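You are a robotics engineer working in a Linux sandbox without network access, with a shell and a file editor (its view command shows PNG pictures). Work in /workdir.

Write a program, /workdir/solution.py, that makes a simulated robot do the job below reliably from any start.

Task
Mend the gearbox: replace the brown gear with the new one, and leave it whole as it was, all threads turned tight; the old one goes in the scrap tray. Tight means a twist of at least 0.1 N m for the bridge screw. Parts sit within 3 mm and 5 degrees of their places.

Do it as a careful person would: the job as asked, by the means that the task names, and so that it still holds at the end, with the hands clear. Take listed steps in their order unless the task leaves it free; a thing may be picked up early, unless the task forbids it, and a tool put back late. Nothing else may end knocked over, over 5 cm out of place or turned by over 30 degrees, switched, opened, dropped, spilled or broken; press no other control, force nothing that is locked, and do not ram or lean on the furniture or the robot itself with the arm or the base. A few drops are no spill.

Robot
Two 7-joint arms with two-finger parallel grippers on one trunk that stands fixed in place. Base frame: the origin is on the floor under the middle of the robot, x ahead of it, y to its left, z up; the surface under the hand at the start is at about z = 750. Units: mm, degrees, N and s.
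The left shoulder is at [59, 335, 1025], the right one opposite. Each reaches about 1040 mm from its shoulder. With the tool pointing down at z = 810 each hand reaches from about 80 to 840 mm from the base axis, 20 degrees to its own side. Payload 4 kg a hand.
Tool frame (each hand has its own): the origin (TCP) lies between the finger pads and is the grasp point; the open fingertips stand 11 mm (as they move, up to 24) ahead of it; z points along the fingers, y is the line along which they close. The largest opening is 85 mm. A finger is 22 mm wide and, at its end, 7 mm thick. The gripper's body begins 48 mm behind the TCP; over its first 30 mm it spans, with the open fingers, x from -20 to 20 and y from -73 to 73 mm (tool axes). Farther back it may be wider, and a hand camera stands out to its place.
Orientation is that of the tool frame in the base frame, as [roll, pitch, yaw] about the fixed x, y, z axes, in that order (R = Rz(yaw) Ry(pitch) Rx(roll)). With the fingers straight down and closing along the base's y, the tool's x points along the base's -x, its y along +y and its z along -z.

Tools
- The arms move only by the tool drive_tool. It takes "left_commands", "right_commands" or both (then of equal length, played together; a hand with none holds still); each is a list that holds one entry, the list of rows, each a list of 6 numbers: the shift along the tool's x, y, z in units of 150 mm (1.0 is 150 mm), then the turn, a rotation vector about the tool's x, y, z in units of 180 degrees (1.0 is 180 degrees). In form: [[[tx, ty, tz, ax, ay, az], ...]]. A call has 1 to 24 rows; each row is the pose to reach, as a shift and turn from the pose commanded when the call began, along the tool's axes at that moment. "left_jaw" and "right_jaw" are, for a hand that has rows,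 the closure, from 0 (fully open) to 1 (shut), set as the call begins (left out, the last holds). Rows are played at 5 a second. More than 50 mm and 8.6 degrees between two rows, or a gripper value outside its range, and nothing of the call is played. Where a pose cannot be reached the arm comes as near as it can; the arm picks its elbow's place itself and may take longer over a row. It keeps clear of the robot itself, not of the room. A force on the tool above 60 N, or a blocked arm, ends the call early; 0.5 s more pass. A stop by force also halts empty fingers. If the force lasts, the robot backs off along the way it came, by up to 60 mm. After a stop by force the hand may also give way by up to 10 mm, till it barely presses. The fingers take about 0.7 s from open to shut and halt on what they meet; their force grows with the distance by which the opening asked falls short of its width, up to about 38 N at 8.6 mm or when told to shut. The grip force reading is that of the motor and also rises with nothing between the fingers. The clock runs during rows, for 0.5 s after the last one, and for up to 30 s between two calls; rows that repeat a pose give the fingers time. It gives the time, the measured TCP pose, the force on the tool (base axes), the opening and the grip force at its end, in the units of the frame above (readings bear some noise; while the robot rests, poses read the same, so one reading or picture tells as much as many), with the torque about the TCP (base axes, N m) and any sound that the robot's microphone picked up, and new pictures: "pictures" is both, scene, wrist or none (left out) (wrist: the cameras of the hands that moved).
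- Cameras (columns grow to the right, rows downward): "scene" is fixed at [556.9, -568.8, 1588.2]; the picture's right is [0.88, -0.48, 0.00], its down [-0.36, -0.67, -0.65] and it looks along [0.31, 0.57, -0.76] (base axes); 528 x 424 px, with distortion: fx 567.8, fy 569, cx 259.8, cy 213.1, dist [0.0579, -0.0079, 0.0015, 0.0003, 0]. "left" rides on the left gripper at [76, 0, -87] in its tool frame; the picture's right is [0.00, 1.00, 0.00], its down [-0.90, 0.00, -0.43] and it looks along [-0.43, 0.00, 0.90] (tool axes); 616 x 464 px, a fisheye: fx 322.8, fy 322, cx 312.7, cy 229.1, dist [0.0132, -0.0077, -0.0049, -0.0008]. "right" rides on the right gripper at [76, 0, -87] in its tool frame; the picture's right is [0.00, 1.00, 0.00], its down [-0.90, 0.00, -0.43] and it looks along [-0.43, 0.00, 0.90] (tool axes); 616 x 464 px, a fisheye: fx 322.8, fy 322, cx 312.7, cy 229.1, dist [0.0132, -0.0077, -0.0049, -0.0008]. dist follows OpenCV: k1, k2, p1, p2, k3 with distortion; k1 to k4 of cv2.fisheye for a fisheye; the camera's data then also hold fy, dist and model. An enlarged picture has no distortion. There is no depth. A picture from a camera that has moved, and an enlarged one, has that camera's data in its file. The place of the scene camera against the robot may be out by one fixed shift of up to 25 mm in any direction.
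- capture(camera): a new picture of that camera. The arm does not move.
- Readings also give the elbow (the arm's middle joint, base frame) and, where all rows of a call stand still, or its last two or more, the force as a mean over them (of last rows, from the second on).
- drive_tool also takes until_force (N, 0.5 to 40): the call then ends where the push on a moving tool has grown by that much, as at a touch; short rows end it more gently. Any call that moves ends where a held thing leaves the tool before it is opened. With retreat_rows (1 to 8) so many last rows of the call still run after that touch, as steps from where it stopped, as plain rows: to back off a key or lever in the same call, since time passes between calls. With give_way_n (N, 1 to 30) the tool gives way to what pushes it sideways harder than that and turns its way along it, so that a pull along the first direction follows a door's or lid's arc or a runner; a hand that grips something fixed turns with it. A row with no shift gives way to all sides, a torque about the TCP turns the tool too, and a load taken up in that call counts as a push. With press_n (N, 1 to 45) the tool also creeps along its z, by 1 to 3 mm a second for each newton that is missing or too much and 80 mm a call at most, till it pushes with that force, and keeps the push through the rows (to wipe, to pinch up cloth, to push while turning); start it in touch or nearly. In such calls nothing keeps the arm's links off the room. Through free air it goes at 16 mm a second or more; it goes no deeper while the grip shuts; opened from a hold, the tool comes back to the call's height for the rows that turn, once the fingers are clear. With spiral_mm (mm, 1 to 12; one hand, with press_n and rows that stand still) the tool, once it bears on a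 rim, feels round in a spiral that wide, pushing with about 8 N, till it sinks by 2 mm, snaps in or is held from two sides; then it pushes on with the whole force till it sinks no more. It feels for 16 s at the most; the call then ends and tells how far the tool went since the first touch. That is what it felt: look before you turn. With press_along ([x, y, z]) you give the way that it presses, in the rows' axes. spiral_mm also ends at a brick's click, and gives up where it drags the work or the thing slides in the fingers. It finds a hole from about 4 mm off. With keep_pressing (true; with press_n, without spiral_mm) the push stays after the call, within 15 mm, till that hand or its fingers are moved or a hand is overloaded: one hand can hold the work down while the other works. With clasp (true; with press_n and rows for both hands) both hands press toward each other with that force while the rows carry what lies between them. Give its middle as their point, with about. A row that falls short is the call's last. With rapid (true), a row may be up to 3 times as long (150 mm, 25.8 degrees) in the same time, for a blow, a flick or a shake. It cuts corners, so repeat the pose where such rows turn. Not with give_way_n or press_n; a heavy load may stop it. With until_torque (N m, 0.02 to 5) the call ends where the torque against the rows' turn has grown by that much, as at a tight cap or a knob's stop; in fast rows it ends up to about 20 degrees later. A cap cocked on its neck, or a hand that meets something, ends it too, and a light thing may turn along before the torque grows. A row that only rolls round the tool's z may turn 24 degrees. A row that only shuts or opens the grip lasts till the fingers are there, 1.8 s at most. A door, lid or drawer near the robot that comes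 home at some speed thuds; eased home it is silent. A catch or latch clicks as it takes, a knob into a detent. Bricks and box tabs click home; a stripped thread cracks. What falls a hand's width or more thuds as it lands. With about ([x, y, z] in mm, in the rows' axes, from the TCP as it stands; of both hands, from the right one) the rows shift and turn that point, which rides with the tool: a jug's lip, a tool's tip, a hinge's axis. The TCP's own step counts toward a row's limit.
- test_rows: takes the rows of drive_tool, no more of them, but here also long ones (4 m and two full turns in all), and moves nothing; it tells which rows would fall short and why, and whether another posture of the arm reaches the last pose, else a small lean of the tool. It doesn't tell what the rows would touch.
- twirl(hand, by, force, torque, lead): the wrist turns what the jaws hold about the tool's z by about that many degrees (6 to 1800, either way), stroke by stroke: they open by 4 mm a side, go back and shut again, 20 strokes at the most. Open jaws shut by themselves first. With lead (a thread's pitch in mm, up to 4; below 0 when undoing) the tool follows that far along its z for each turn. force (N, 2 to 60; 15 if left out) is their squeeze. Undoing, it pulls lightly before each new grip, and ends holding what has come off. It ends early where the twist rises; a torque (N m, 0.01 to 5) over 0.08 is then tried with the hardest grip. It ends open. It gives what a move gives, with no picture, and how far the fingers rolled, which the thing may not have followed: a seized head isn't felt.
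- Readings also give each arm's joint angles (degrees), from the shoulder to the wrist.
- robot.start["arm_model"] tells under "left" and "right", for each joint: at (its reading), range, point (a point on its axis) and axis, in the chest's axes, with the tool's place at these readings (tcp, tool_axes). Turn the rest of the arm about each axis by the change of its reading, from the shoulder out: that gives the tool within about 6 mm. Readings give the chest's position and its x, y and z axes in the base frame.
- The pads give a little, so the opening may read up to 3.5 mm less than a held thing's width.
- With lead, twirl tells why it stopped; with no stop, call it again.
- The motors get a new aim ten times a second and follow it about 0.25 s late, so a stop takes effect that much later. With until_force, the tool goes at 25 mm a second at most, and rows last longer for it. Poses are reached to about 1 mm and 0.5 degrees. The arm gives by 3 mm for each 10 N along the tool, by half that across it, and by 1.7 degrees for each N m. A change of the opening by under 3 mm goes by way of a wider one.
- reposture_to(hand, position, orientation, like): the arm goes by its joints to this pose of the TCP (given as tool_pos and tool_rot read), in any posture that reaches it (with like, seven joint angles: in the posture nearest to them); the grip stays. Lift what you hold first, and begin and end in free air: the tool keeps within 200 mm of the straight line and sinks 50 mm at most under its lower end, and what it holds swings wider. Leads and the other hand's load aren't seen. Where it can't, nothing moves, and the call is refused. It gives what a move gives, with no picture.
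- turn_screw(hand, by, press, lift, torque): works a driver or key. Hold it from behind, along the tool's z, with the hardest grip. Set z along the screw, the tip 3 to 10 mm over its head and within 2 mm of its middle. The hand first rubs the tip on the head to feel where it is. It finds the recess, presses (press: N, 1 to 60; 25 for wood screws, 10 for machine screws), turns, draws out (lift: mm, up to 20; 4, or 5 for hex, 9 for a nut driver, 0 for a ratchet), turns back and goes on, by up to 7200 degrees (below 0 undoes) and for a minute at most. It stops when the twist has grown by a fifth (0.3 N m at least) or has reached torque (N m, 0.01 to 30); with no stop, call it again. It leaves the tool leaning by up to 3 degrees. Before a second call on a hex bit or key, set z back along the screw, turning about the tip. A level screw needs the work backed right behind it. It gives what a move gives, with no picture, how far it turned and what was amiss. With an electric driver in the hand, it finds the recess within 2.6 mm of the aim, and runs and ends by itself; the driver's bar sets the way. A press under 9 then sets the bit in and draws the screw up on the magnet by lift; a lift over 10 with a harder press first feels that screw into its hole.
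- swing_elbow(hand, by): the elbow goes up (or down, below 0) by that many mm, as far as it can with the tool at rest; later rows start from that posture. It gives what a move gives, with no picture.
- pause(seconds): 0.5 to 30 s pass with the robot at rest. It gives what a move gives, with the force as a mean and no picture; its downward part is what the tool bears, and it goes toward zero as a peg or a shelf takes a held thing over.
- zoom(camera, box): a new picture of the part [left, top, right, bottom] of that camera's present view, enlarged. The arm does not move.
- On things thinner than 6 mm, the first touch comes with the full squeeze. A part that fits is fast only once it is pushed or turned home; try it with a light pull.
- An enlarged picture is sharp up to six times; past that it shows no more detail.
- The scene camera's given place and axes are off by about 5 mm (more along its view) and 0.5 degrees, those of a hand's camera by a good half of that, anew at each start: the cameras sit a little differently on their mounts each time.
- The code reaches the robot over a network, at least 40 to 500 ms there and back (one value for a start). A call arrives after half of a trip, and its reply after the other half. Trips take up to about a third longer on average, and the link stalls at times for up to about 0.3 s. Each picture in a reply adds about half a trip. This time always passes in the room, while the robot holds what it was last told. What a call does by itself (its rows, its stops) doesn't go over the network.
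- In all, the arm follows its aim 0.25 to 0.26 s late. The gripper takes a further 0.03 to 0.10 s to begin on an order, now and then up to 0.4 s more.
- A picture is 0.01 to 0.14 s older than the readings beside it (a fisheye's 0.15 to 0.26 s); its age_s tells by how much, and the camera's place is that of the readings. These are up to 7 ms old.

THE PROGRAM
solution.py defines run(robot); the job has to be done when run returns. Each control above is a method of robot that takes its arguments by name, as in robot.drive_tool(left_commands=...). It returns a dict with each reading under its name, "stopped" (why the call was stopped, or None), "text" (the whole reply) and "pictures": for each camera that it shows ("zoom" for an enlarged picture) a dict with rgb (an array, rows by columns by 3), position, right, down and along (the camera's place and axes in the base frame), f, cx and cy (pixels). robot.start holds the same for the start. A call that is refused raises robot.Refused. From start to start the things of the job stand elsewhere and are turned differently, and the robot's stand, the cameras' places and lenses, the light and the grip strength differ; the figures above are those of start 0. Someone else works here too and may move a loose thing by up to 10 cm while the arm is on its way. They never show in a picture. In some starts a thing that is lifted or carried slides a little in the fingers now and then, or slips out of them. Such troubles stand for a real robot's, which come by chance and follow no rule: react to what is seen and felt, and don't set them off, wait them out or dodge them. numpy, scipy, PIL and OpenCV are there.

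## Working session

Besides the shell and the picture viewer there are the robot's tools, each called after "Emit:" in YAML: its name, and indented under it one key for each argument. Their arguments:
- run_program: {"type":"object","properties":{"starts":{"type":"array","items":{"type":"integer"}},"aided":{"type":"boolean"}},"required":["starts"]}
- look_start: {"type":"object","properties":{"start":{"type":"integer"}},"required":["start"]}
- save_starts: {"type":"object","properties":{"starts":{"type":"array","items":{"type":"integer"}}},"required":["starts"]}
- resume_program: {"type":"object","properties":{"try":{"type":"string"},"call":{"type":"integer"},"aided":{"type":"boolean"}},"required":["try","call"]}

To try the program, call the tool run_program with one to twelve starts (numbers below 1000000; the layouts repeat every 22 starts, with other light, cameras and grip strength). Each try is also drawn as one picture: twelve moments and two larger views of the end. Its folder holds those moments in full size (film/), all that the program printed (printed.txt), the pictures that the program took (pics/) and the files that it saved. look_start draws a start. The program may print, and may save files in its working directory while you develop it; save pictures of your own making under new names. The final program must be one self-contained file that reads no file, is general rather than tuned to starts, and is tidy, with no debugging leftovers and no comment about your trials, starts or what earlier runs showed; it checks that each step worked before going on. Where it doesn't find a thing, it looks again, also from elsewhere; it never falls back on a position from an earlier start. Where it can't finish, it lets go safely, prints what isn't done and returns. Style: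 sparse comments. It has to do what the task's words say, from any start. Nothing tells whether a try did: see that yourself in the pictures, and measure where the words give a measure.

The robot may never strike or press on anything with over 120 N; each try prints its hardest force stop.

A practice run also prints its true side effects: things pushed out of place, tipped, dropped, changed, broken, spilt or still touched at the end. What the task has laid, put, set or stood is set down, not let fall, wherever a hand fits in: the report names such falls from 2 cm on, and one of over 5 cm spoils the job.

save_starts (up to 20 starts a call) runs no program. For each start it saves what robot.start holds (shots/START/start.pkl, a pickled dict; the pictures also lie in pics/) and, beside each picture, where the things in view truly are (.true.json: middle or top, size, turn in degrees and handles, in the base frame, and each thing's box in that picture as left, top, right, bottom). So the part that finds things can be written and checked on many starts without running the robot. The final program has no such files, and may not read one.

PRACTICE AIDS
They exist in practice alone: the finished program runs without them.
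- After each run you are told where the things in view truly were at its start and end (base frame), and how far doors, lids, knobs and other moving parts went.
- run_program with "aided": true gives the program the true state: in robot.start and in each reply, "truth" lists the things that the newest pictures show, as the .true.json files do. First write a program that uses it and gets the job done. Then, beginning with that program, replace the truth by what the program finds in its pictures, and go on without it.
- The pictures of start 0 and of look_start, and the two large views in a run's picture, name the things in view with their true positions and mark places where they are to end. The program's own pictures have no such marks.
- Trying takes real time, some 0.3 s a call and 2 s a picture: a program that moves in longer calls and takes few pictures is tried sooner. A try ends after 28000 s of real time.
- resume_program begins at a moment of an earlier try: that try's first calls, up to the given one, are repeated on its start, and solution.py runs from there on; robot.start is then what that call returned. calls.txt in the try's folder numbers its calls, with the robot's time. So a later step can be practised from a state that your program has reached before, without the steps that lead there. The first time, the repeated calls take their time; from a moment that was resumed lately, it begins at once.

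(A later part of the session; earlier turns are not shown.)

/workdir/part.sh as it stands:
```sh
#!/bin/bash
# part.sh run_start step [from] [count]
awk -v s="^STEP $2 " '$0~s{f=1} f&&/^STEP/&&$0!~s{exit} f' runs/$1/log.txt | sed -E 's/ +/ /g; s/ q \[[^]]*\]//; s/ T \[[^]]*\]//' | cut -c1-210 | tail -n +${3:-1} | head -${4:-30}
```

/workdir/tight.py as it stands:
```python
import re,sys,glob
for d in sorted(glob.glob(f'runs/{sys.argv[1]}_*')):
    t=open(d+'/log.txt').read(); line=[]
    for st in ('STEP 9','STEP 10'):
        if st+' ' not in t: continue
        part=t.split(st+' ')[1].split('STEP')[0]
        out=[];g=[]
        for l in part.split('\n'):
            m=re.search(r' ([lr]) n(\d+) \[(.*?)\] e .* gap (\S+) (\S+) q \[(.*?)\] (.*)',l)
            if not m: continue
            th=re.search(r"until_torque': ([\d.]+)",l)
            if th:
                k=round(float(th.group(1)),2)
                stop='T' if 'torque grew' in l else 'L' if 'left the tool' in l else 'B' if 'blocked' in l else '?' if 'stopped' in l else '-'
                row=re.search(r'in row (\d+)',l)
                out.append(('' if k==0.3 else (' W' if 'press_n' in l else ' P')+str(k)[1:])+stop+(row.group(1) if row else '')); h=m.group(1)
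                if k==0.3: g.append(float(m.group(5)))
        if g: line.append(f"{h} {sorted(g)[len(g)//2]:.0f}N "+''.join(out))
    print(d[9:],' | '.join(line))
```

Emit:
run_program:
  starts: [114,115,7,122,123,124,125,126,127,128,129,130]

```text
start 114: the program ran to its end; ended at 865 s after 327 calls; force stops 0; side effects: none; picture: runs/035_start114/film.png
truly, at the start (base frame, mm): new gear middle [663.0, -268.0, 773.0], turned -57.0 degrees; blue output gear middle [596.0, -106.0, 832.0], turned 3.0 degrees; red bearing bridge middle [596.0, -72.0, 852.0], turned -90.0 degrees; bridge screw middle [596.0, 0.0, 844.0], turned -90.0 degrees; bridge screw middle [596.0, -144.0, 844.0], turned -90.0 degrees; brown gear middle [596.0, -68.0, 827.0], turned 84.0 degrees; drive scrap top [590.0, 192.0, 762.0], turned -90.0 degrees; yellow cross screwdriver middle [522.0, -260.0, 773.0], turned -90.0 degrees; gearbox frame middle [596.0, -72.0, 803.0], turned -90.0 degrees; repair board middle [570.0, -70.0, 759.0], turned -90.0 degrees; scrap tray middle [590.0, 192.0, 770.0], turned -90.0 degrees; parts scale tare button middle [739.0, -165.0, 769.0], slid to -0.0 (shut 0.0, open 2.0)
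truly, at the end (base frame, mm): new gear middle [597.0, -67.0, 827.0], turned -19.0 degrees; blue output gear middle [597.0, -105.0, 832.0], turned -5.0 degrees; red bearing bridge middle [597.0, -71.0, 852.0], turned -90.0 degrees; bridge screw middle [597.0, 1.0, 844.0], turned -83.0 degrees; bridge screw middle [597.0, -143.0, 844.0], turned -100.0 degrees; brown gear middle [591.0, 192.0, 777.0], turned 120.0 degrees; drive scrap top [591.0, 193.0, 762.0], turned -90.0 degrees; yellow cross screwdriver middle [523.0, -259.0, 773.0], turned -90.0 degrees; scrap tray middle [591.0, 193.0, 770.0], turned -90.0 degrees; thumb nut middle [750.0, 310.0, 764.0], turned -63.0 degrees; short printed finger link middle [775.0, 455.0, 754.0], turned -114.0 degrees; tight bore of the green idler wheel middle [750.0, -310.0, 758.0], slid to 0.0 (shut 0.0, open 5.0); green idler wheel middle [750.0, -310.0, 756.0], turned -90.0 degrees; clamp plate middle [750.0, 310.0, 762.0], turned -63.0 degrees; ball bearing middle [735.0, -250.0, 753.0], turned -90.0 degrees; long printed finger link middle [815.0, 485.0, 754.0], turned -38.0 degrees
truly, parts that move: parts scale tare button slides from 0 (shut) to 2 (open) mm: -0 at the start, -0 to -0 on the way, -0 at the end; tight bore of the green idler wheel slides from 0 (shut) to 5 (open) mm: 0 at the start, 0 to 0 on the way, 0 at the end
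0: 28s; 1: 100s; 2: 123s; 3: 27s; 4: 30s; 5: 33s; 6: 46s; 7: 47s; 8: 31s; 9: 202s; 10: 192s; 11: 3s; The gearbox is mended.

start 115: the program ran to its end; ended at 965 s after 330 calls; force stops 0; side effects: none; picture: runs/035_start115/film.png
truly, at the start (base frame, mm): new gear middle [742.0, -186.0, 773.0], turned -4.0 degrees; blue output gear middle [696.0, -6.0, 832.0], turned 3.0 degrees; red bearing bridge middle [696.0, 28.0, 852.0], turned -90.0 degrees; bridge screw middle [696.0, 100.0, 844.0], turned -90.0 degrees; bridge screw middle [696.0, -44.0, 844.0], turned -90.0 degrees; brown gear middle [696.0, 32.0, 827.0], turned 84.0 degrees; drive scrap top [690.0, 292.0, 762.0], turned -90.0 degrees; yellow cross screwdriver middle [622.0, -160.0, 773.0], turned -90.0 degrees; scrap tray middle [690.0, 292.0, 770.0], turned -90.0 degrees; gearbox frame middle [696.0, 28.0, 803.0], turned -90.0 degrees; repair board middle [670.0, 30.0, 759.0], turned -90.0 degrees; ball bearing middle [835.0, -150.0, 753.0], turned -90.0 degrees; tight bore of the green idler wheel middle [850.0, -210.0, 758.0], slid to 0.0 (shut 0.0, open 5.0); green idler wheel middle [850.0, -210.0, 756.0], turned -90.0 degrees
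truly, at the end (base frame, mm): new gear middle [697.0, 33.0, 827.0], turned 45.0 degrees; blue output gear middle [697.0, -5.0, 832.0], turned 7.0 degrees; red bearing bridge middle [697.0, 29.0, 852.0], turned -90.0 degrees; bridge screw middle [697.0, 101.0, 844.0], turned -84.0 degrees; bridge screw middle [697.0, -43.0, 844.0], turned -100.0 degrees; brown gear middle [691.0, 292.0, 777.0], turned 130.0 degrees; drive scrap top [691.0, 293.0, 762.0], turned -90.0 degrees; scrap tray middle [691.0, 293.0, 770.0], turned -90.0 degrees; yellow cross screwdriver middle [623.0, -159.0, 773.0], turned -90.0 degrees
truly, parts that move: tight bore of the green idler wheel slides from 0 (shut) to 5 (open) mm: 0 at the start, 0 to 0 on the way, 0 at the end; parts scale tare button slides from 0 (shut) to 2 (open) mm: -0 at the start, -0 to -0 on the way, -0 at the end
0: 37s; 1: 117s; 2: 131s; 3: 29s; 4: 33s; 5: 35s; 6: 53s; 7: 53s; Could not put the bridge back: the bridge slipped out of the fingers
8: 60s; 9: 154s; 10: 227s; 11: 3s; The gearbox is mended.

start 7: the program ran to its end; ended at 763 s after 279 calls; force stops 0; side effects: none; picture: runs/035_start7/film.png
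truly, at the start (base frame, mm): new gear middle [753.0, -301.0, 773.0], turned 21.0 degrees; blue output gear middle [696.0, -106.0, 832.0], turned 3.0 degrees; red bearing bridge middle [696.0, -72.0, 852.0], turned -90.0 degrees; bridge screw middle [696.0, 0.0, 844.0], turned -90.0 degrees; bridge screw middle [696.0, -144.0, 844.0], turned -90.0 degrees; brown gear middle [696.0, -68.0, 827.0], turned 84.0 degrees; drive scrap top [690.0, 192.0, 762.0], turned -90.0 degrees; yellow cross screwdriver middle [622.0, -260.0, 773.0], turned -90.0 degrees; scrap tray middle [690.0, 192.0, 770.0], turned -90.0 degrees; gearbox frame middle [696.0, -72.0, 803.0], turned -90.0 degrees; repair board middle [670.0, -70.0, 759.0], turned -90.0 degrees
truly, at the end (base frame, mm): new gear middle [696.0, -67.0, 827.0], turned 83.0 degrees; blue output gear middle [696.0, -105.0, 832.0], turned -12.0 degrees; red bearing bridge middle [696.0, -71.0, 852.0], turned -90.0 degrees; bridge screw middle [697.0, 0.0, 844.0], turned -84.0 degrees; bridge screw middle [696.0, -144.0, 844.0], turned -123.0 degrees; brown gear middle [690.0, 192.0, 777.0], turned 120.0 degrees; drive scrap top [691.0, 192.0, 762.0], turned -90.0 degrees; yellow cross screwdriver middle [622.0, -260.0, 773.0], turned -90.0 degrees; scrap tray middle [691.0, 192.0, 770.0], turned -90.0 degrees
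truly, parts that move: parts scale tare button slides from 0 (shut) to 2 (open) mm: -0 at the start, -0 to -0 on the way, -0 at the end; tight bore of the green idler wheel slides from 0 (shut) to 5 (open) mm: 0 at the start, 0 to 0 on the way, 0 at the end
0: 26s; 1: 120s; 2: 109s; 3: 40s; 4: 27s; 5: 30s; 6: 46s; 7: 40s; 8: 31s; 9: 141s; 10: 146s; 11: 3s; The gearbox is mended.

start 122: the program ran to its end; ended at 796 s after 270 calls; force stops 0; side effects: none; picture: runs/035_start122/film.png
truly, at the start (base frame, mm): new gear middle [657.0, -220.0, 773.0], turned 36.0 degrees; blue output gear middle [596.0, -6.0, 832.0], turned 3.0 degrees; red bearing bridge middle [596.0, 28.0, 852.0], turned -90.0 degrees; bridge screw middle [596.0, 100.0, 844.0], turned -90.0 degrees; bridge screw middle [596.0, -44.0, 844.0], turned -90.0 degrees; brown gear middle [596.0, 32.0, 827.0], turned 84.0 degrees; drive scrap top [590.0, 292.0, 762.0], turned -90.0 degrees; scrap tray middle [590.0, 292.0, 770.0], turned -90.0 degrees; yellow cross screwdriver middle [522.0, -160.0, 773.0], turned -90.0 degrees; gearbox frame middle [596.0, 28.0, 803.0], turned -90.0 degrees; repair board middle [570.0, 30.0, 759.0], turned -90.0 degrees; parts tray middle [775.0, 215.0, 760.0], turned -90.0 degrees; thumb nut middle [750.0, 410.0, 764.0], turned -63.0 degrees; parts scale tare button middle [739.0, -65.0, 769.0], slid to -0.0 (shut 0.0, open 2.0); clamp plate middle [750.0, 410.0, 762.0], turned -63.0 degrees; ball bearing middle [735.0, -150.0, 753.0], turned -90.0 degrees
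truly, at the end (base frame, mm): new gear middle [595.0, 32.0, 827.0], turned 70.0 degrees; blue output gear middle [595.0, -6.0, 832.0], turned 9.0 degrees; red bearing bridge middle [595.0, 28.0, 852.0], turned -90.0 degrees; bridge screw middle [595.0, 100.0, 844.0], turned -96.0 degrees; bridge screw middle [595.0, -44.0, 844.0], turned -97.0 degrees; brown gear middle [589.0, 292.0, 777.0], turned 130.0 degrees; drive scrap top [590.0, 292.0, 762.0], turned -90.0 degrees; scrap tray middle [590.0, 292.0, 770.0], turned -90.0 degrees; thumb nut middle [750.0, 410.0, 764.0], turned -63.0 degrees; clamp plate middle [750.0, 410.0, 762.0], turned -63.0 degrees; yellow cross screwdriver middle [521.0, -160.0, 773.0], turned -90.0 degrees; short printed finger link middle [775.0, 555.0, 754.0], turned -114.0 degrees; toothed pulley middle [825.0, 455.0, 758.0], turned -90.0 degrees; tight bore of the green idler wheel middle [750.0, -210.0, 758.0], slid to 0.0 (shut 0.0, open 5.0); green idler wheel middle [750.0, -210.0, 756.0], turned -90.0 degrees
truly, parts that move: parts scale tare button slides from 0 (shut) to 2 (open) mm: -0 at the start, -0 to -0 on the way, -0 at the end; tight bore of the green idler wheel slides from 0 (shut) to 5 (open) mm: 0 at the start, 0 to 0 on the way, 0 at the end
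0: 30s; 1: 106s; 2: 123s; 3: 28s; 4: 32s; 5: 35s; 6: 50s; 7: 47s; 8: 34s; 9: 143s; 10: 157s; 11: 4s; The gearbox is mended.

start 123: the program ran to its end; ended at 732 s after 273 calls; force stops 0; side effects: none; picture: runs/035_start123/film.png
truly, at the start (base frame, mm): new gear middle [749.0, -319.0, 769.0], turned -136.0 degrees; blue output gear middle [646.0, -156.0, 832.0], turned 3.0 degrees; red bearing bridge middle [646.0, -122.0, 852.0], turned -90.0 degrees; bridge screw middle [646.0, -50.0, 844.0], turned -90.0 degrees; bridge screw middle [646.0, -194.0, 844.0], turned -90.0 degrees; brown gear middle [646.0, -118.0, 827.0], turned 84.0 degrees; drive scrap top [640.0, 142.0, 762.0], turned -90.0 degrees; yellow cross screwdriver middle [572.0, -310.0, 773.0], turned -90.0 degrees; gearbox frame middle [646.0, -122.0, 803.0], turned -90.0 degrees; scrap tray middle [640.0, 142.0, 770.0], turned -90.0 degrees; repair board middle [620.0, -120.0, 759.0], turned -90.0 degrees; parts scale tare button middle [789.0, -215.0, 769.0], slid to -0.0 (shut 0.0, open 2.0); ball bearing middle [785.0, -300.0, 753.0], turned -90.0 degrees
truly, at the end (base frame, mm): new gear middle [645.0, -118.0, 827.0], turned -84.0 degrees; blue output gear middle [645.0, -156.0, 832.0], turned -3.0 degrees; red bearing bridge middle [645.0, -122.0, 852.0], turned -90.0 degrees; bridge screw middle [646.0, -50.0, 844.0], turned -70.0 degrees; bridge screw middle [645.0, -194.0, 844.0], turned -107.0 degrees; brown gear middle [640.0, 141.0, 777.0], turned 121.0 degrees; drive scrap top [640.0, 142.0, 762.0], turned -90.0 degrees; yellow cross screwdriver middle [571.0, -310.0, 773.0], turned -90.0 degrees; tight bore of the green idler wheel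 middle [800.0, -360.0, 758.0], slid to 0.0 (shut 0.0, open 5.0); green idler wheel middle [800.0, -360.0, 756.0], turned -90.0 degrees; scrap tray middle [640.0, 142.0, 770.0], turned -90.0 degrees; ball bearing middle [785.0, -300.0, 753.0], turned -90.0 degrees; short printed finger link middle [825.0, 405.0, 754.0], turned -114.0 degrees; gearbox frame middle [645.0, -122.0, 803.0], turned -90.0 degrees; repair board middle [620.0, -120.0, 759.0], turned -90.0 degrees; thumb nut middle [800.0, 260.0, 764.0], turned -63.0 degrees
truly, parts that move: parts scale tare button slides from 0 (shut) to 2 (open) mm: -0 at the start, -0 to -0 on the way, -0 at the end; tight bore of the green idler wheel slides from 0 (shut) to 5 (open) mm: 0 at the start, 0 to 0 on the way, 0 at the end
0: 27s; 1: 100s; 2: 102s; 3: 40s; 4: 28s; 5: 29s; 6: 45s; 7: 42s; 8: 29s; 9: 144s; 10: 135s; 11: 3s; The gearbox is mended.

start 124: the program ran to its end; ended at 943 s after 327 calls; force stops 0; side effects: none; picture: runs/035_start124/film.png
truly, at the start (base frame, mm): new gear middle [738.0, -77.0, 770.0], turned -162.0 degrees; blue output gear middle [646.0, -106.0, 832.0], turned 3.0 degrees; red bearing bridge middle [646.0, -72.0, 852.0], turned -90.0 degrees; bridge screw middle [646.0, 0.0, 844.0], turned -90.0 degrees; bridge screw middle [646.0, -144.0, 844.0], turned -90.0 degrees; brown gear middle [646.0, -68.0, 827.0], turned 84.0 degrees; drive scrap top [640.0, 192.0, 762.0], turned -90.0 degrees; yellow cross screwdriver middle [572.0, -260.0, 773.0], turned -90.0 degrees; scrap tray middle [640.0, 192.0, 770.0], turned -90.0 degrees; gearbox frame middle [646.0, -72.0, 803.0], turned -90.0 degrees; repair board middle [620.0, -70.0, 759.0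], turned -90.0 degrees; ball bearing middle [785.0, -250.0, 753.0], turned -90.0 degrees; parts scale tare button middle [789.0, -165.0, 769.0], slid to -0.0 (shut 0.0, open 2.0); tight bore of the green idler wheel middle [800.0, -310.0, 758.0], slid to 0.0 (shut 0.0, open 5.0); green idler wheel middle [800.0, -310.0, 756.0], turned -90.0 degrees
truly, at the end (base frame, mm): new gear middle [647.0, -67.0, 827.0], turned -97.0 degrees; blue output gear middle [647.0, -105.0, 832.0], turned 31.0 degrees; red bearing bridge middle [647.0, -72.0, 852.0], turned -90.0 degrees; bridge screw middle [647.0, 0.0, 844.0], turned -79.0 degrees; bridge screw middle [647.0, -144.0, 844.0], turned -90.0 degrees; brown gear middle [641.0, 191.0, 777.0], turned 120.0 degrees; drive scrap top [641.0, 192.0, 762.0], turned -90.0 degrees; yellow cross screwdriver middle [573.0, -260.0, 773.0], turned -90.0 degrees; scrap tray middle [641.0, 192.0, 770.0], turned -90.0 degrees; thumb nut middle [800.0, 310.0, 764.0], turned -63.0 degrees; tight bore of the green idler wheel middle [800.0, -310.0, 758.0], slid to 0.0 (shut 0.0, open 5.0); green idler wheel middle [800.0, -310.0, 756.0], turned -90.0 degrees; clamp plate middle [800.0, 310.0, 762.0], turned -63.0 degrees; short printed finger link middle [825.0, 455.0, 754.0], turned -114.0 degrees; ball bearing middle [785.0, -250.0, 753.0], turned -90.0 degrees
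truly, parts that move: parts scale tare button slides from 0 (shut) to 2 (open) mm: -0 at the start, -0 to -0 on the way, -0 at the end; tight bore of the green idler wheel slides from 0 (shut) to 5 (open) mm: 0 at the start, 0 to 0 on the way, 0 at the end
0: 30s; 1: 108s; 2: 131s; 3: 30s; 4: 36s; 5: 38s; 6: 52s; 7: 52s; 8: 35s; 9: 212s; 10: 210s; 11: 3s; The gearbox is mended.

start 125: the program ran to its end; ended at 772 s after 299 calls; force stops 0; side effects: none; picture: runs/035_start125/film.png
truly, at the start (base frame, mm): new gear middle [707.0, -267.0, 773.0], turned 25.0 degrees; blue output gear middle [646.0, -56.0, 832.0], turned 3.0 degrees; red bearing bridge middle [646.0, -22.0, 852.0], turned -90.0 degrees; bridge screw middle [646.0, 50.0, 844.0], turned -90.0 degrees; bridge screw middle [646.0, -94.0, 844.0], turned -90.0 degrees; brown gear middle [646.0, -18.0, 827.0], turned 84.0 degrees; drive scrap top [640.0, 242.0, 762.0], turned -90.0 degrees; yellow cross screwdriver middle [572.0, -210.0, 773.0], turned -90.0 degrees; gearbox frame middle [646.0, -22.0, 803.0], turned -90.0 degrees; scrap tray middle [640.0, 242.0, 770.0], turned -90.0 degrees; repair board middle [620.0, -20.0, 759.0], turned -90.0 degrees; ball bearing middle [785.0, -200.0, 753.0], turned -90.0 degrees
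truly, at the end (base frame, mm): new gear middle [646.0, -18.0, 827.0], turned 83.0 degrees; blue output gear middle [646.0, -56.0, 832.0], turned 3.0 degrees; red bearing bridge middle [646.0, -22.0, 852.0], turned -90.0 degrees; bridge screw middle [647.0, 50.0, 844.0], turned -78.0 degrees; bridge screw middle [646.0, -94.0, 844.0], turned -70.0 degrees; brown gear middle [642.0, 241.0, 777.0], turned 130.0 degrees; drive scrap top [640.0, 242.0, 762.0], turned -90.0 degrees; yellow cross screwdriver middle [572.0, -210.0, 773.0], turned -90.0 degrees; scrap tray middle [640.0, 242.0, 770.0], turned -90.0 degrees; thumb nut middle [800.0, 360.0, 764.0], turned -63.0 degrees; clamp plate middle [800.0, 360.0, 762.0], turned -63.0 degrees; short printed finger link middle [825.0, 505.0, 754.0], turned -114.0 degrees; tight bore of the green idler wheel middle [800.0, -260.0, 758.0], slid to 0.0 (shut 0.0, open 5.0); green idler wheel middle [800.0, -260.0, 756.0], turned -90.0 degrees
truly, parts that move: tight bore of the green idler wheel slides from 0 (shut) to 5 (open) mm: 0 at the start, 0 to 0 on the way, 0 at the end; parts scale tare button slides from 0 (shut) to 2 (open) mm: -0 at the start, -0 to -0 on the way, -0 at the end
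0: 27s; 1: 103s; 2: 120s; 3: 25s; 4: 27s; 5: 30s; 6: 44s; 7: 39s; 8: 29s; 9: 188s; 10: 135s; 11: 2s; The gearbox is mended.

start 126: the program ran to its end; ended at 901 s after 330 calls; force stops 0; side effects: none; picture: runs/035_start126/film.png
truly, at the start (base frame, mm): new gear middle [808.0, -220.0, 765.0], turned 139.0 degrees; blue output gear middle [696.0, -106.0, 832.0], turned 3.0 degrees; red bearing bridge middle [696.0, -72.0, 852.0], turned -90.0 degrees; bridge screw middle [696.0, 0.0, 844.0], turned -90.0 degrees; bridge screw middle [696.0, -144.0, 844.0], turned -90.0 degrees; brown gear middle [696.0, -68.0, 827.0], turned 84.0 degrees; drive scrap top [690.0, 192.0, 762.0], turned -90.0 degrees; yellow cross screwdriver middle [622.0, -260.0, 773.0], turned -90.0 degrees; scrap tray middle [690.0, 192.0, 770.0], turned -90.0 degrees
truly, at the end (base frame, mm): new gear middle [697.0, -67.0, 827.0], turned -161.0 degrees; blue output gear middle [697.0, -105.0, 832.0], turned 5.0 degrees; red bearing bridge middle [697.0, -71.0, 852.0], turned -90.0 degrees; bridge screw middle [697.0, 1.0, 844.0], turned -88.0 degrees; bridge screw middle [697.0, -143.0, 844.0], turned -76.0 degrees; brown gear middle [690.0, 192.0, 777.0], turned 120.0 degrees; drive scrap top [691.0, 192.0, 762.0], turned -90.0 degrees; yellow cross screwdriver middle [623.0, -260.0, 773.0], turned -90.0 degrees; scrap tray middle [691.0, 192.0, 770.0], turned -90.0 degrees
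truly, parts that move: parts scale tare button slides from 0 (shut) to 2 (open) mm: -0 at the start, -0 to -0 on the way, -0 at the end; tight bore of the green idler wheel slides from 0 (shut) to 5 (open) mm: 0 at the start, 0 to 0 on the way, 0 at the end
0: 27s; 1: 107s; 2: 112s; 3: 42s; 4: 30s; 5: 30s; 6: 49s; 7: 44s; 8: 33s; 9: 219s; 10: 201s; 11: 3s; The gearbox is mended.

start 127: the program ran to its end; ended at 804 s after 269 calls; force stops 0; side effects: none; picture: runs/035_start127/film.png
truly, at the start (base frame, mm): new gear middle [744.0, -274.0, 773.0], turned 32.0 degrees; blue output gear middle [696.0, -156.0, 832.0], turned 3.0 degrees; red bearing bridge middle [696.0, -122.0, 852.0], turned -90.0 degrees; bridge screw middle [696.0, -50.0, 844.0], turned -90.0 degrees; bridge screw middle [696.0, -194.0, 844.0], turned -90.0 degrees; brown gear middle [696.0, -118.0, 827.0], turned 84.0 degrees; drive scrap top [690.0, 142.0, 762.0], turned -90.0 degrees; yellow cross screwdriver middle [622.0, -310.0, 773.0], turned -90.0 degrees; gearbox frame middle [696.0, -122.0, 803.0], turned -90.0 degrees; repair board middle [670.0, -120.0, 759.0], turned -90.0 degrees; scrap tray middle [690.0, 142.0, 770.0], turned -90.0 degrees; parts scale tare button middle [839.0, -215.0, 769.0], slid to -0.0 (shut 0.0, open 2.0)
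truly, at the end (base frame, mm): new gear middle [696.0, -119.0, 827.0], turned 71.0 degrees; blue output gear middle [695.0, -157.0, 832.0], turned -5.0 degrees; red bearing bridge middle [696.0, -123.0, 852.0], turned -90.0 degrees; bridge screw middle [696.0, -51.0, 844.0], turned -88.0 degrees; bridge screw middle [695.0, -195.0, 844.0], turned -76.0 degrees; brown gear middle [689.0, 141.0, 777.0], turned 120.0 degrees; drive scrap top [690.0, 141.0, 762.0], turned -90.0 degrees; yellow cross screwdriver middle [622.0, -310.0, 773.0], turned -90.0 degrees; scrap tray middle [690.0, 141.0, 770.0], turned -90.0 degrees
truly, parts that move: parts scale tare button slides from 0 (shut) to 2 (open) mm: -0 at the start, -0 to -0 on the way, -0 at the end; tight bore of the green idler wheel slides from 0 (shut) to 5 (open) mm: 0 at the start, 0 to 0 on the way, 0 at the end
0: 29s; 1: 107s; 2: 114s; 3: 45s; 4: 31s; 5: 33s; 6: 46s; 7: 46s; 8: 33s; 9: 161s; 10: 148s; 11: 3s; The gearbox is mended.

start 128: the program ran to its end; ended at 787 s after 283 calls; force stops 0; side effects: none; picture: runs/035_start128/film.png
truly, at the start (base frame, mm): new gear middle [748.0, -346.0, 769.0], turned -115.0 degrees; blue output gear middle [646.0, -106.0, 832.0], turned 3.0 degrees; red bearing bridge middle [646.0, -72.0, 852.0], turned -90.0 degrees; bridge screw middle [646.0, 0.0, 844.0], turned -90.0 degrees; brown gear middle [646.0, -68.0, 827.0], turned 84.0 degrees; drive scrap top [640.0, 192.0, 762.0], turned -90.0 degrees; yellow cross screwdriver middle [572.0, -260.0, 773.0], turned -90.0 degrees; scrap tray middle [640.0, 192.0, 770.0], turned -90.0 degrees; gearbox frame middle [646.0, -72.0, 803.0], turned -90.0 degrees; repair board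 middle [620.0, -70.0, 759.0], turned -90.0 degrees
truly, at the end (base frame, mm): new gear middle [646.0, -68.0, 827.0], turned -71.0 degrees; blue output gear middle [646.0, -106.0, 832.0], turned 18.0 degrees; red bearing bridge middle [646.0, -72.0, 852.0], turned -90.0 degrees; bridge screw middle [646.0, 0.0, 844.0], turned -77.0 degrees; bridge screw middle [646.0, -144.0, 844.0], turned -78.0 degrees; brown gear middle [639.0, 190.0, 777.0], turned 120.0 degrees; drive scrap top [640.0, 192.0, 762.0], turned -90.0 degrees; yellow cross screwdriver middle [572.0, -260.0, 773.0], turned -90.0 degrees; scrap tray middle [640.0, 192.0, 770.0], turned -90.0 degrees; thumb nut middle [800.0, 310.0, 764.0], turned -63.0 degrees; tight bore of the green idler wheel middle [800.0, -310.0, 758.0], slid to 0.0 (shut 0.0, open 5.0); clamp plate middle [800.0, 310.0, 762.0], turned -63.0 degrees; short printed finger link middle [825.0, 455.0, 754.0], turned -114.0 degrees; green idler wheel middle [800.0, -310.0, 756.0], turned -90.0 degrees; ball bearing middle [785.0, -250.0, 753.0], turned -90.0 degrees
truly, parts that move: parts scale tare button slides from 0 (shut) to 2 (open) mm: -0 at the start, -0 to -0 on the way, -0 at the end; tight bore of the green idler wheel slides from 0 (shut) to 5 (open) mm: 0 at the start, 0 to 0 on the way, 0 at the end; press ram slides from 0 (shut) to 34 (open) mm: 0 at the start, 0 to 0 on the way, 0 at the end; press lever turns from 0 (shut) to 125 (open) degrees: -0 at the start, -0 to -0 on the way, -0 at the end
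0: 27s; 1: 101s; 2: 107s; 3: 42s; 4: 30s; 5: 30s; Could not fit the new gear: the fingers missed the new gear
6: 42s; 7: 43s; 8: 30s; 9: 156s; 10: 138s; 11: 3s; The gearbox is mended.

start 129: the program ran to its end; ended at 875 s after 333 calls; force stops 0; side effects: none; picture: runs/035_start129/film.png
truly, at the start (base frame, mm): new gear middle [726.0, -305.0, 772.0], turned 95.0 degrees; blue output gear middle [646.0, -56.0, 832.0], turned 3.0 degrees; red bearing bridge middle [646.0, -22.0, 852.0], turned -90.0 degrees; bridge screw middle [646.0, 50.0, 844.0], turned -90.0 degrees; bridge screw middle [646.0, -94.0, 844.0], turned -90.0 degrees; brown gear middle [646.0, -18.0, 827.0], turned 84.0 degrees; drive scrap top [640.0, 242.0, 762.0], turned -90.0 degrees; yellow cross screwdriver middle [572.0, -210.0, 773.0], turned -90.0 degrees; scrap tray middle [640.0, 242.0, 770.0], turned -90.0 degrees; gearbox frame middle [646.0, -22.0, 803.0], turned -90.0 degrees; repair board middle [620.0, -20.0, 759.0], turned -90.0 degrees; ball bearing middle [785.0, -200.0, 753.0], turned -90.0 degrees; green idler wheel middle [800.0, -260.0, 756.0], turned -90.0 degrees; parts scale tare button middle [789.0, -115.0, 769.0], slid to -0.0 (shut 0.0, open 2.0)
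truly, at the end (base frame, mm): new gear middle [647.0, -17.0, 827.0], turned 161.0 degrees; blue output gear middle [647.0, -55.0, 832.0], turned -5.0 degrees; red bearing bridge middle [647.0, -21.0, 852.0], turned -90.0 degrees; bridge screw middle [647.0, 51.0, 844.0], turned -77.0 degrees; bridge screw middle [647.0, -93.0, 844.0], turned -85.0 degrees; brown gear middle [641.0, 242.0, 777.0], turned 130.0 degrees; drive scrap top [641.0, 242.0, 762.0], turned -90.0 degrees; yellow cross screwdriver middle [573.0, -210.0, 773.0], turned -90.0 degrees; scrap tray middle [641.0, 242.0, 770.0], turned -90.0 degrees; thumb nut middle [800.0, 360.0, 764.0], turned -63.0 degrees; clamp plate middle [800.0, 360.0, 762.0], turned -63.0 degrees
truly, parts that move: parts scale tare button slides from 0 (shut) to 2 (open) mm: -0 at the start, -0 to -0 on the way, -0 at the end; tight bore of the green idler wheel slides from 0 (shut) to 5 (open) mm: 0 at the start, 0 to 0 on the way, 0 at the end; press ram slides from 0 (shut) to 34 (open) mm: 0 at the start, 0 to 0 on the way, 0 at the end
0: 28s; 1: 103s; 2: 122s; 3: 26s; 4: 29s; 5: 34s; 6: 49s; 7: 47s; 8: 34s; 9: 195s; 10: 201s; 11: 4s; The gearbox is mended.

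start 130: the program ran to its end; ended at 906 s after 333 calls; force stops 0; side effects: none; picture: runs/035_start130/film.png
truly, at the start (base frame, mm): new gear middle [686.0, -336.0, 773.0], turned 0.0 degrees; blue output gear middle [696.0, -156.0, 832.0], turned 3.0 degrees; red bearing bridge middle [696.0, -122.0, 852.0], turned -90.0 degrees; bridge screw middle [696.0, -50.0, 844.0], turned -90.0 degrees; bridge screw middle [696.0, -194.0, 844.0], turned -90.0 degrees; brown gear middle [696.0, -118.0, 827.0], turned 84.0 degrees; drive scrap top [690.0, 142.0, 762.0], turned -90.0 degrees; scrap tray middle [690.0, 142.0, 770.0], turned -90.0 degrees; yellow cross screwdriver middle [622.0, -310.0, 773.0], turned -90.0 degrees; gearbox frame middle [696.0, -122.0, 803.0], turned -90.0 degrees; repair board middle [670.0, -120.0, 759.0], turned -90.0 degrees
truly, at the end (base frame, mm): new gear middle [697.0, -118.0, 827.0], turned 71.0 degrees; blue output gear middle [697.0, -156.0, 832.0], turned -5.0 degrees; red bearing bridge middle [697.0, -122.0, 852.0], turned -90.0 degrees; bridge screw middle [698.0, -50.0, 844.0], turned -45.0 degrees; bridge screw middle [698.0, -194.0, 844.0], turned -62.0 degrees; brown gear middle [690.0, 141.0, 777.0], turned 120.0 degrees; drive scrap top [691.0, 142.0, 762.0], turned -90.0 degrees; yellow cross screwdriver middle [623.0, -310.0, 773.0], turned -90.0 degrees; scrap tray middle [691.0, 142.0, 770.0], turned -90.0 degrees
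truly, parts that move: parts scale tare button slides from 0 (shut) to 2 (open) mm: -0 at the start, -0 to -0 on the way, -0 at the end; tight bore of the green idler wheel slides from 0 (shut) to 5 (open) mm: 0 at the start, 0 to 0 on the way, 0 at the end
0: 28s; 1: 109s; 2: 112s; 3: 44s; 4: 32s; 5: 34s; 6: 52s; 7: 49s; 8: 35s; 9: 205s; 10: 197s; 11: 3s; The gearbox is mended.
```

```bash
cd /workdir && python tight.py 035; ls runs/035_start130 | grep -v pic0 | head -20; ls runs/032_start111 | grep -v pic0 | head -30
```

```text
start114 r 25N --------- P.14---- W.12T2 | r 25N --------- P.14---- W.12T2
start115 l 33N --------- P.14T6 | r 33N --------- P.14---- W.12T5
start122 l 35N --------- P.14T4 | r 35N --------- P.14T7
start123 r 45N --------- P.14T3 | r 45N --------- P.14T5
start124 l 23N --------- P.14---- W.12T6 | r 23N --------- P.14---- W.12T3
start125 l 42N --------L7 P.14---- W.12T5 | r 42N --------L8 P.14T7
start126 r 31N --------- P.14---- W.12T7 | r 32N --------- P.14---- W.12T3
start127 r 45N --------- P.14T8 | r 45N --------- P.14T2
start128 r 39N --------- P.14T6 | r 39N --------- P.14T2
start129 l 32N --------- P.14---- W.12T5 | r 32N --------L8 P.14---- W.12T6
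start130 r 29N -------L9- P.14---- W.12T3 | r 29N --------- P.14L6--- W.12T2
start7 l 38N --------L5 P.14T2 | r 38N --------- P.14T3
calls.txt
film
film.png
log.txt
pics
printed.txt
solution.py
state0.txt
state1.txt
state10.txt
state11.txt
state2.txt
state3.txt
state4.txt
state5.txt
state6.txt
state7.txt
state8.txt
state9.txt
calls.txt
film
film.png
log.txt
pics
printed.txt
solution.py
state0.txt
state1.txt
state10.txt
state11.txt
state2.txt
state3.txt
state4.txt
state5.txt
state6.txt
state7.txt
state8.txt
state9.txt
```

```bash
cd /workdir; ./part.sh 035_start115 8 1 22 | cut -c1-200; echo; grep -n "MISHAP" runs/0{27,32,35}_*/log.txt | cut -c1-260
```

```text
STEP 8 put the bridge back after call 184
 #185 492.4 l n13 [621.3 142.6 909.5] e [ 0.24 -0.77 -0.41] [-0.2 0.2 -0.1] F [ 0.4 -1.2 0.6] gap 59.9 0.1 
 #186 494.1 l n4 [621.4 141.6 830.6] e [ 0.38 -1.87 -1.09] [-0.1 0.1 -0. ] F [-0.1 -0.1 -0.3] gap 59.9 0.0 
 #187 picture 29 left
 fit BRIDGE [621.02 151.38 772.14] yaw -0.64 tilt [ 0. -0.] moved [-0.1 0.21 0.17] 0.92 in tool [-27.5 0.74 52.53]
 #188 496.2 l n1 [622.2 142.1 808.3] e [ 1.17 -1.51 -0.55] [-0.1 0.1 -0.2] F [-0.4 0.9 -0.1] gap 32.0 0.0 
 #189 499.3 l n11 [622.3 143.6 787.2] e [ 1.03 -0.11 0.23] [-0.1 0.1 -0.1] F [0.1 0.3 0.7] gap 32.0 0.0 {'until_force': 4} 
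 #190 501.0 l n3 [622.3 143.6 787.5] e [ 1.03 -0.11 0.53] [-0.1 0.1 -0.1] F [ 0.5 -0.9 1.7] gap 22.2 32.7 
 #191 504.7 l n14 [621.6 144. 807.4] e [0.26 0.22 0.33] [-0.1 0.1 -0.1] F [0. 0.2 0.6] gap 22.2 0.0 {'until_force': 10} 
 #192 MISHAP the bridge slipped out of the fingers [621.3 143.8 815.5] 0.0 4 ['stopped in row 2 (left hand): the held thing left the tool; the commanded pose is now the measured one']
 #193 507.1 l n1 [620.6 144.5 812.8] e [-0.7 0.7 -2.7] [0.1 0.3 0. ] F [ 0. -0.9 -0.3] gap 6.0 0.1 
 #194 511.8 l n12 [621.9 144. 907.3] e [ 0.34 0.11 -1.53] [ 0.1 0.1 -0. ] F [-0.3 0.1 0.1] gap 6.0 0.1 {'until_force': 20} 
 #195 515.6 l n15 [ 480. 440.3 1018.3] e [ 0. 0.26 -1.46] [-0.1 0.2 -0.1] F [-0.1 -0.3 -0.2] gap 6.0 0.0 
STEP 8 put the bridge back after call 195
 #196 518.9 l n12 [ 633.7 31.7 1012.8] e [ 0.74 2.83 -3.01] [0.1 0.1 0.1] F [-0.7 0.5 1.2] gap 85.1 0.0 
 #197 picture 30 left
 #198 521.6 l n6 [575.8 151.5 931. ] e [ 2.28 2.4 -1.85] [0. 0.1 0.1] F [ 0.3 -0.9 -0.5] gap 85.1 0.1 
 #199 picture 31 left
 #200 525.7 l n13 [622.2 151.6 909.3] e [-0.12 -0.29 -0.46] [-0.1 0.1 -0.1] F [-0.6 -1.6 -0.6] gap 85.1 0.1 
 #201 527.2 l n3 [622.5 152.1 895.9] e [ 0.1 0.05 -0.65] [-0.1 -0. 0.1] F [0.4 0.3 0.3] gap 85.1 0.0 
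 #202 picture 32 left
 #203 528.8 l n1 [621.7 152.5 909.7] e [-0.58 0.37 -0.25] [-0.1 -0. 0.1] F [ 1.6 0.8 -0.4] gap 85.1 0.1 

runs/035_start115/log.txt:242: #192 MISHAP the bridge slipped out of the fingers [621.3 143.8 815.5] 0.0 4 ['stopped in row 2 (left hand): the held thing left the tool; the commanded pose is now the measured one']
```

View /workdir/runs/035_start115/film.png

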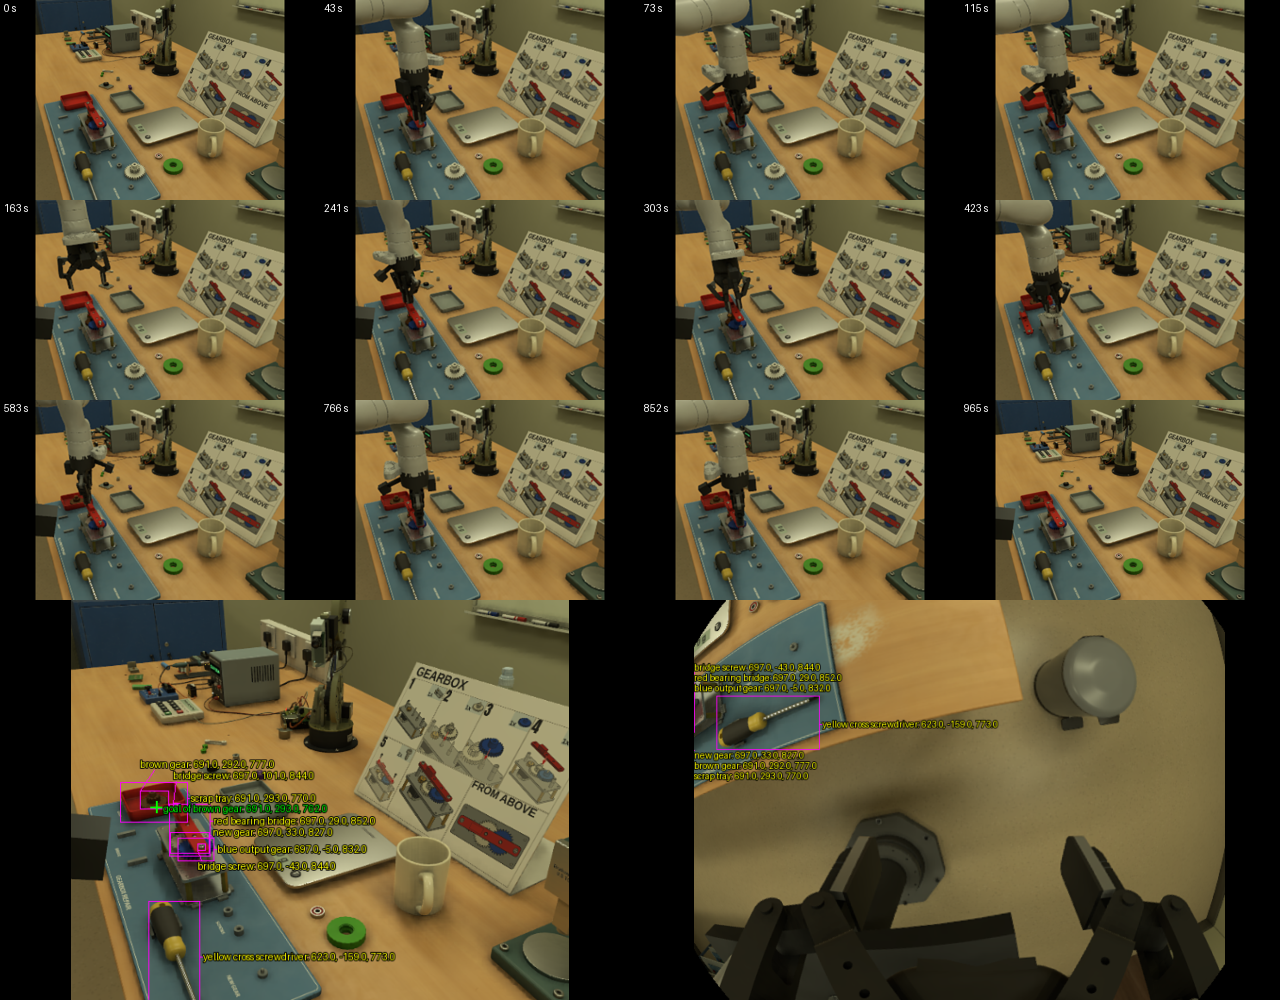

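```bash
cd /workdir && grep -o "Could not[^;]*" runs/0{27,32,35}_*/printed.txt | cut -c6-150; for r in 027_start100 032_start120 032_start115; do echo $r; grep -n -B3 -A1 "left the tool\|slipped" runs/$r/log.txt | grep -v until_torque | sed -E 's/ +/ /g; s/ q \[[^]]*\]//; s/ T \[[^]]*\]//' | cut -c1-170 | head -8; done
```

```text
027_start100/printed.txt:Could not put the bridge back: the bridge slipped out of the fingers
027_start101/printed.txt:Could not undo the second screw: the fingers did not come down beside the screw
027_start101/printed.txt:Could not undo the second screw: the fingers did not come down beside the screw
027_start101/printed.txt:Could not undo the second screw: the fingers did not come down beside the screw
027_start101/printed.txt:Could not undo the second screw: the fingers did not come down beside the screw
027_start108/printed.txt:Could not fit the new gear: the fingers met something above the new gear
032_start101/printed.txt:Could not tighten the first screw: the fingers did not come down beside the screw
032_start114/printed.txt:Could not lay the bridge aside: the fingers met something above the bridge
032_start114/printed.txt:Could not lay the bridge aside: the fingers met something above the bridge
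032_start114/printed.txt:Could not lay the bridge aside: the fingers met something above the bridge
032_start114/printed.txt:Could not lay the bridge aside: the fingers met something above the bridge
032_start115/printed.txt:Could not lay the bridge aside: the bridge slipped out of the fingers
032_start115/printed.txt:Could not lay the bridge aside: the fingers met something above the bridge
032_start115/printed.txt:Could not lay the bridge aside: the fingers met something above the bridge
032_start115/printed.txt:Could not lay the bridge aside: the fingers met something above the bridge
032_start116/printed.txt:Could not put the bridge back: the fingers met something above the bridge
032_start120/printed.txt:Could not put the bridge back: the bridge slipped out of the fingers
035_start115/printed.txt:Could not put the bridge back: the bridge slipped out of the fingers
035_start128/printed.txt:Could not fit the new gear: the fingers missed the new gear
027_start100
032_start120
032_start115
```

```bash
cd /workdir && for r in 027_start100 032_start120; do echo $r; ./part.sh $r 8 1 16 | cut -c1-150; done; echo; ./part.sh 032_start115 3 6 10 | cut -c1-150
```

```text
027_start100
STEP 8 put the bridge back after call 184
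 #185 493.6 l n13 [519.9 141.1 911.4] e [-0.62 -0.85 1.15] [-0.1 -0. 0. ] F [-0.2 -1.1 -1. ] gap 60.5 0.1 
 #186 495.4 l n4 [521.3 142.2 830.6] e [ 0.53 0.05 -0.27] [-0. 0.2 0.1] F [-0.3 1.4 0. ] gap 60.5 0.1 
 #187 picture 29 left
 fit BRIDGE [520.86 149.96 771.43] yaw 0.06 tilt [-0. -0.] moved [0.21 0.19 0.25] 0.94 in tool [-25.54 0.11 54.15]
 #188 497.8 l n1 [520.4 142.5 808.2] e [-0.38 0.14 0.01] [-0. 0.2 0.1] F [-0.3 -1.2 -0.1] gap 32.2 0.0 
 #189 501.1 l n12 [520.4 142.6 785.7] e [-0.38 0.22 -0.4 ] [-0. 0.2 0.1] F [ 0.2 -1.4 -1. ] gap 32.2 0.0 {'until_force': 4} 
 #190 502.9 l n3 [520.5 142.8 786.1] e [-0.28 0.42 0. ] [-0. 0.2 0.1] F [0.6 0.4 1.1] gap 22.1 21.0 
 #192 507.9 l n1 [520.8 142.4 806.2] e [0.02 0.02 0.07] [-0. 0.1 0.1] F [-0.4 0.6 0. ] gap 6.1 0.1 
 #193 513.0 l n13 [520.5 142.5 909.8] e [-0.23 0.1 -0.16] [-0. 0. 0.1] F [-0.4 0.6 -0.7] gap 6.1 0.1 {'until_force': 20} 
STEP 8 put the bridge back after call 193
 #194 514.8 l n4 [520.5 142.8 831.7] e [-0.13 0.54 0.63] [ 0. -0.1 0. ] F [ 0.2 0.1 -0.1] gap 60.0 0.0 
 #195 picture 30 left
 fit BRIDGE [520.67 148.14 771.41] yaw 0.02 tilt [-0. -0.] moved [ 0.02 -1.64 0.23] 0.94 in tool [-23.82 0.08 55.52]
 #196 517.2 l n1 [521. 140.7 808.5] e [0.27 0.16 0.27] [ 0. -0.1 0.1] F [-0.8 -0.3 0.9] gap 31.9 0.0 
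 #197 520.6 l n12 [520.7 140.4 786.1] e [ 0.02 -0.08 -0.05] [ 0. -0.1 0.1] F [ 0.2 -0.2 -0.5] gap 31.9 0.2 {'until_force': 4} 
032_start120
STEP 8 put the bridge back after call 187
 #188 445.0 l n13 [571.6 143. 910.1] e [0.43 1.86 0.07] [-0.2 -0.1 -0.1] F [ 0.4 -0.5 0. ] gap 60.4 0.0 
 #189 446.5 l n4 [569.1 143.1 832.1] e [-1.48 2. 0.5 ] [-0.1 0.1 -0.1] F [ 0.3 -0.3 -0.7] gap 60.4 0.1 
 #190 picture 30 left
 fit BRIDGE [570.65 147.85 771.86] yaw -0.63 tilt [-0.1 0. ] moved [-0.43 -0.28 0.18] 0.95 in tool [-23.38 -1.77 55.8 ]
 #191 447.7 l n1 [569.6 141.4 809.3] e [-0.77 0.91 0.53] [-0.2 0.1 0. ] F [-0.3 -0.2 0. ] gap 32.5 0.1 
 #192 450.8 l n12 [571.4 140.7 786.8] e [0.66 0.37 0.14] [-0.1 0.1 0. ] F [-0.5 0.2 -0.4] gap 32.5 0.1 {'until_force': 4} 
 #193 452.5 l n3 [571.2 140.5 786.9] e [0.46 0.17 0.24] [-0.1 0.1 0. ] F [-0.2 -0.5 -0.5] gap 22.0 42.5 
 #194 455.9 l n14 [571.5 139.5 808.5] e [ 0.62 -0.67 1.48] [-0.1 -0. 0. ] F [-0.2 0.2 -0.6] gap 22.0 42.4 {'until_force': 10} 
 #196 458.4 l n1 [572.4 139.5 910.4] e [ 1.25 -0.53 0.25] [-0.1 0.1 -0. ] F [-0.1 0.2 0.2] gap 5.8 0.0 
 #197 459.3 l n1 [572.3 139.5 911.7] e [ 1.15 -0.53 0.55] [-0.1 0.1 -0. ] F [ 0. 0.3 -0.4] gap 5.8 0.0 {'until_force': 20} 
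 #198 462.9 l n15 [ 479.3 440.6 1020.3] e [-0.57 0.49 0.24] [ 0. -0.2 -0.1] F [-0.5 0.1 0.5] gap 5.8 0.1 
STEP 8 put the bridge back after call 198
 #199 466.0 l n12 [ 581.4 25.8 1013.8] e [ 0.01 -1.96 -1.53] [0. 0.1 0. ] F [-0.1 -0.7 -0.5] gap 85.1 0.1 
 #200 picture 31 left
 #201 468.3 l n6 [523.7 147.7 929.1] e [0. 0. 0.] [0. 0. 0.] F [-0.4 0.1 0.7] gap 85.1 0.0 

 #77 297.0 l n15 [694.3 18.6 908. ] e [-1.14 -1.65 -0.05] [ 0.2 0.1 -0. ] F [-0.2 -0.1 -0.1] gap 60.1 0.2 
 #78 picture 10 left
 fit BRIDGE [696.14 28.55 848.62] yaw -0.05 tilt [0. 0.] moved [0.29 0.11 0.31] 0.91 in tool [-27.25 -1.84 53.69]
 #79 298.7 l n1 [695.4 19.5 884.8] e [-0.57 -1.09 -0.45] [ 0.2 -0. -0.1] F [-0.2 0.1 -0.2] gap 32.5 0.1 
 #80 301.8 l n11 [695.9 21.6 862.3] e [-0.19 0.55 -0.85] [ 0.2 0.1 -0.1] F [-0.4 -0.4 1.5] gap 32.5 0.1 {'until_force': 4} 
 #81 303.6 l n3 [696.6 21.1 862. ] e [ 0.51 0.05 -1.15] [ 0.1 0.1 -0.1] F [-0.2 0.4 -0.2] gap 22.2 33.2 
 #82 307.3 l n14 [696.9 21.6 883. ] e [ 0.65 0.44 -0.12] [ 0.2 0.1 -0.1] F [-0.3 1. -1.1] gap 22.2 32.9 {'until_force': 10} 
 #84 309.8 l n1 [696.1 21.6 909.9] e [-0.18 0.28 -0.12] [-0.1 -0.1 0. ] F [0.2 0.1 0.3] gap 8.0 0.0 
 #85 310.8 l n1 [696.3 21.5 910.7] e [ 0.02 0.18 -0.32] [-0.1 -0.1 0. ] F [-0.6 0.1 0.7] gap 8.0 0.0 {'until_force': 20} 
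 #86 314.6 l n14 [ 477.8 440.4 1020.2] e [-1.78 0.32 0.16] [-0.1 -0. 0.2] F [ 0.2 -1.3 -0.3] gap 8.0 0.1 
```

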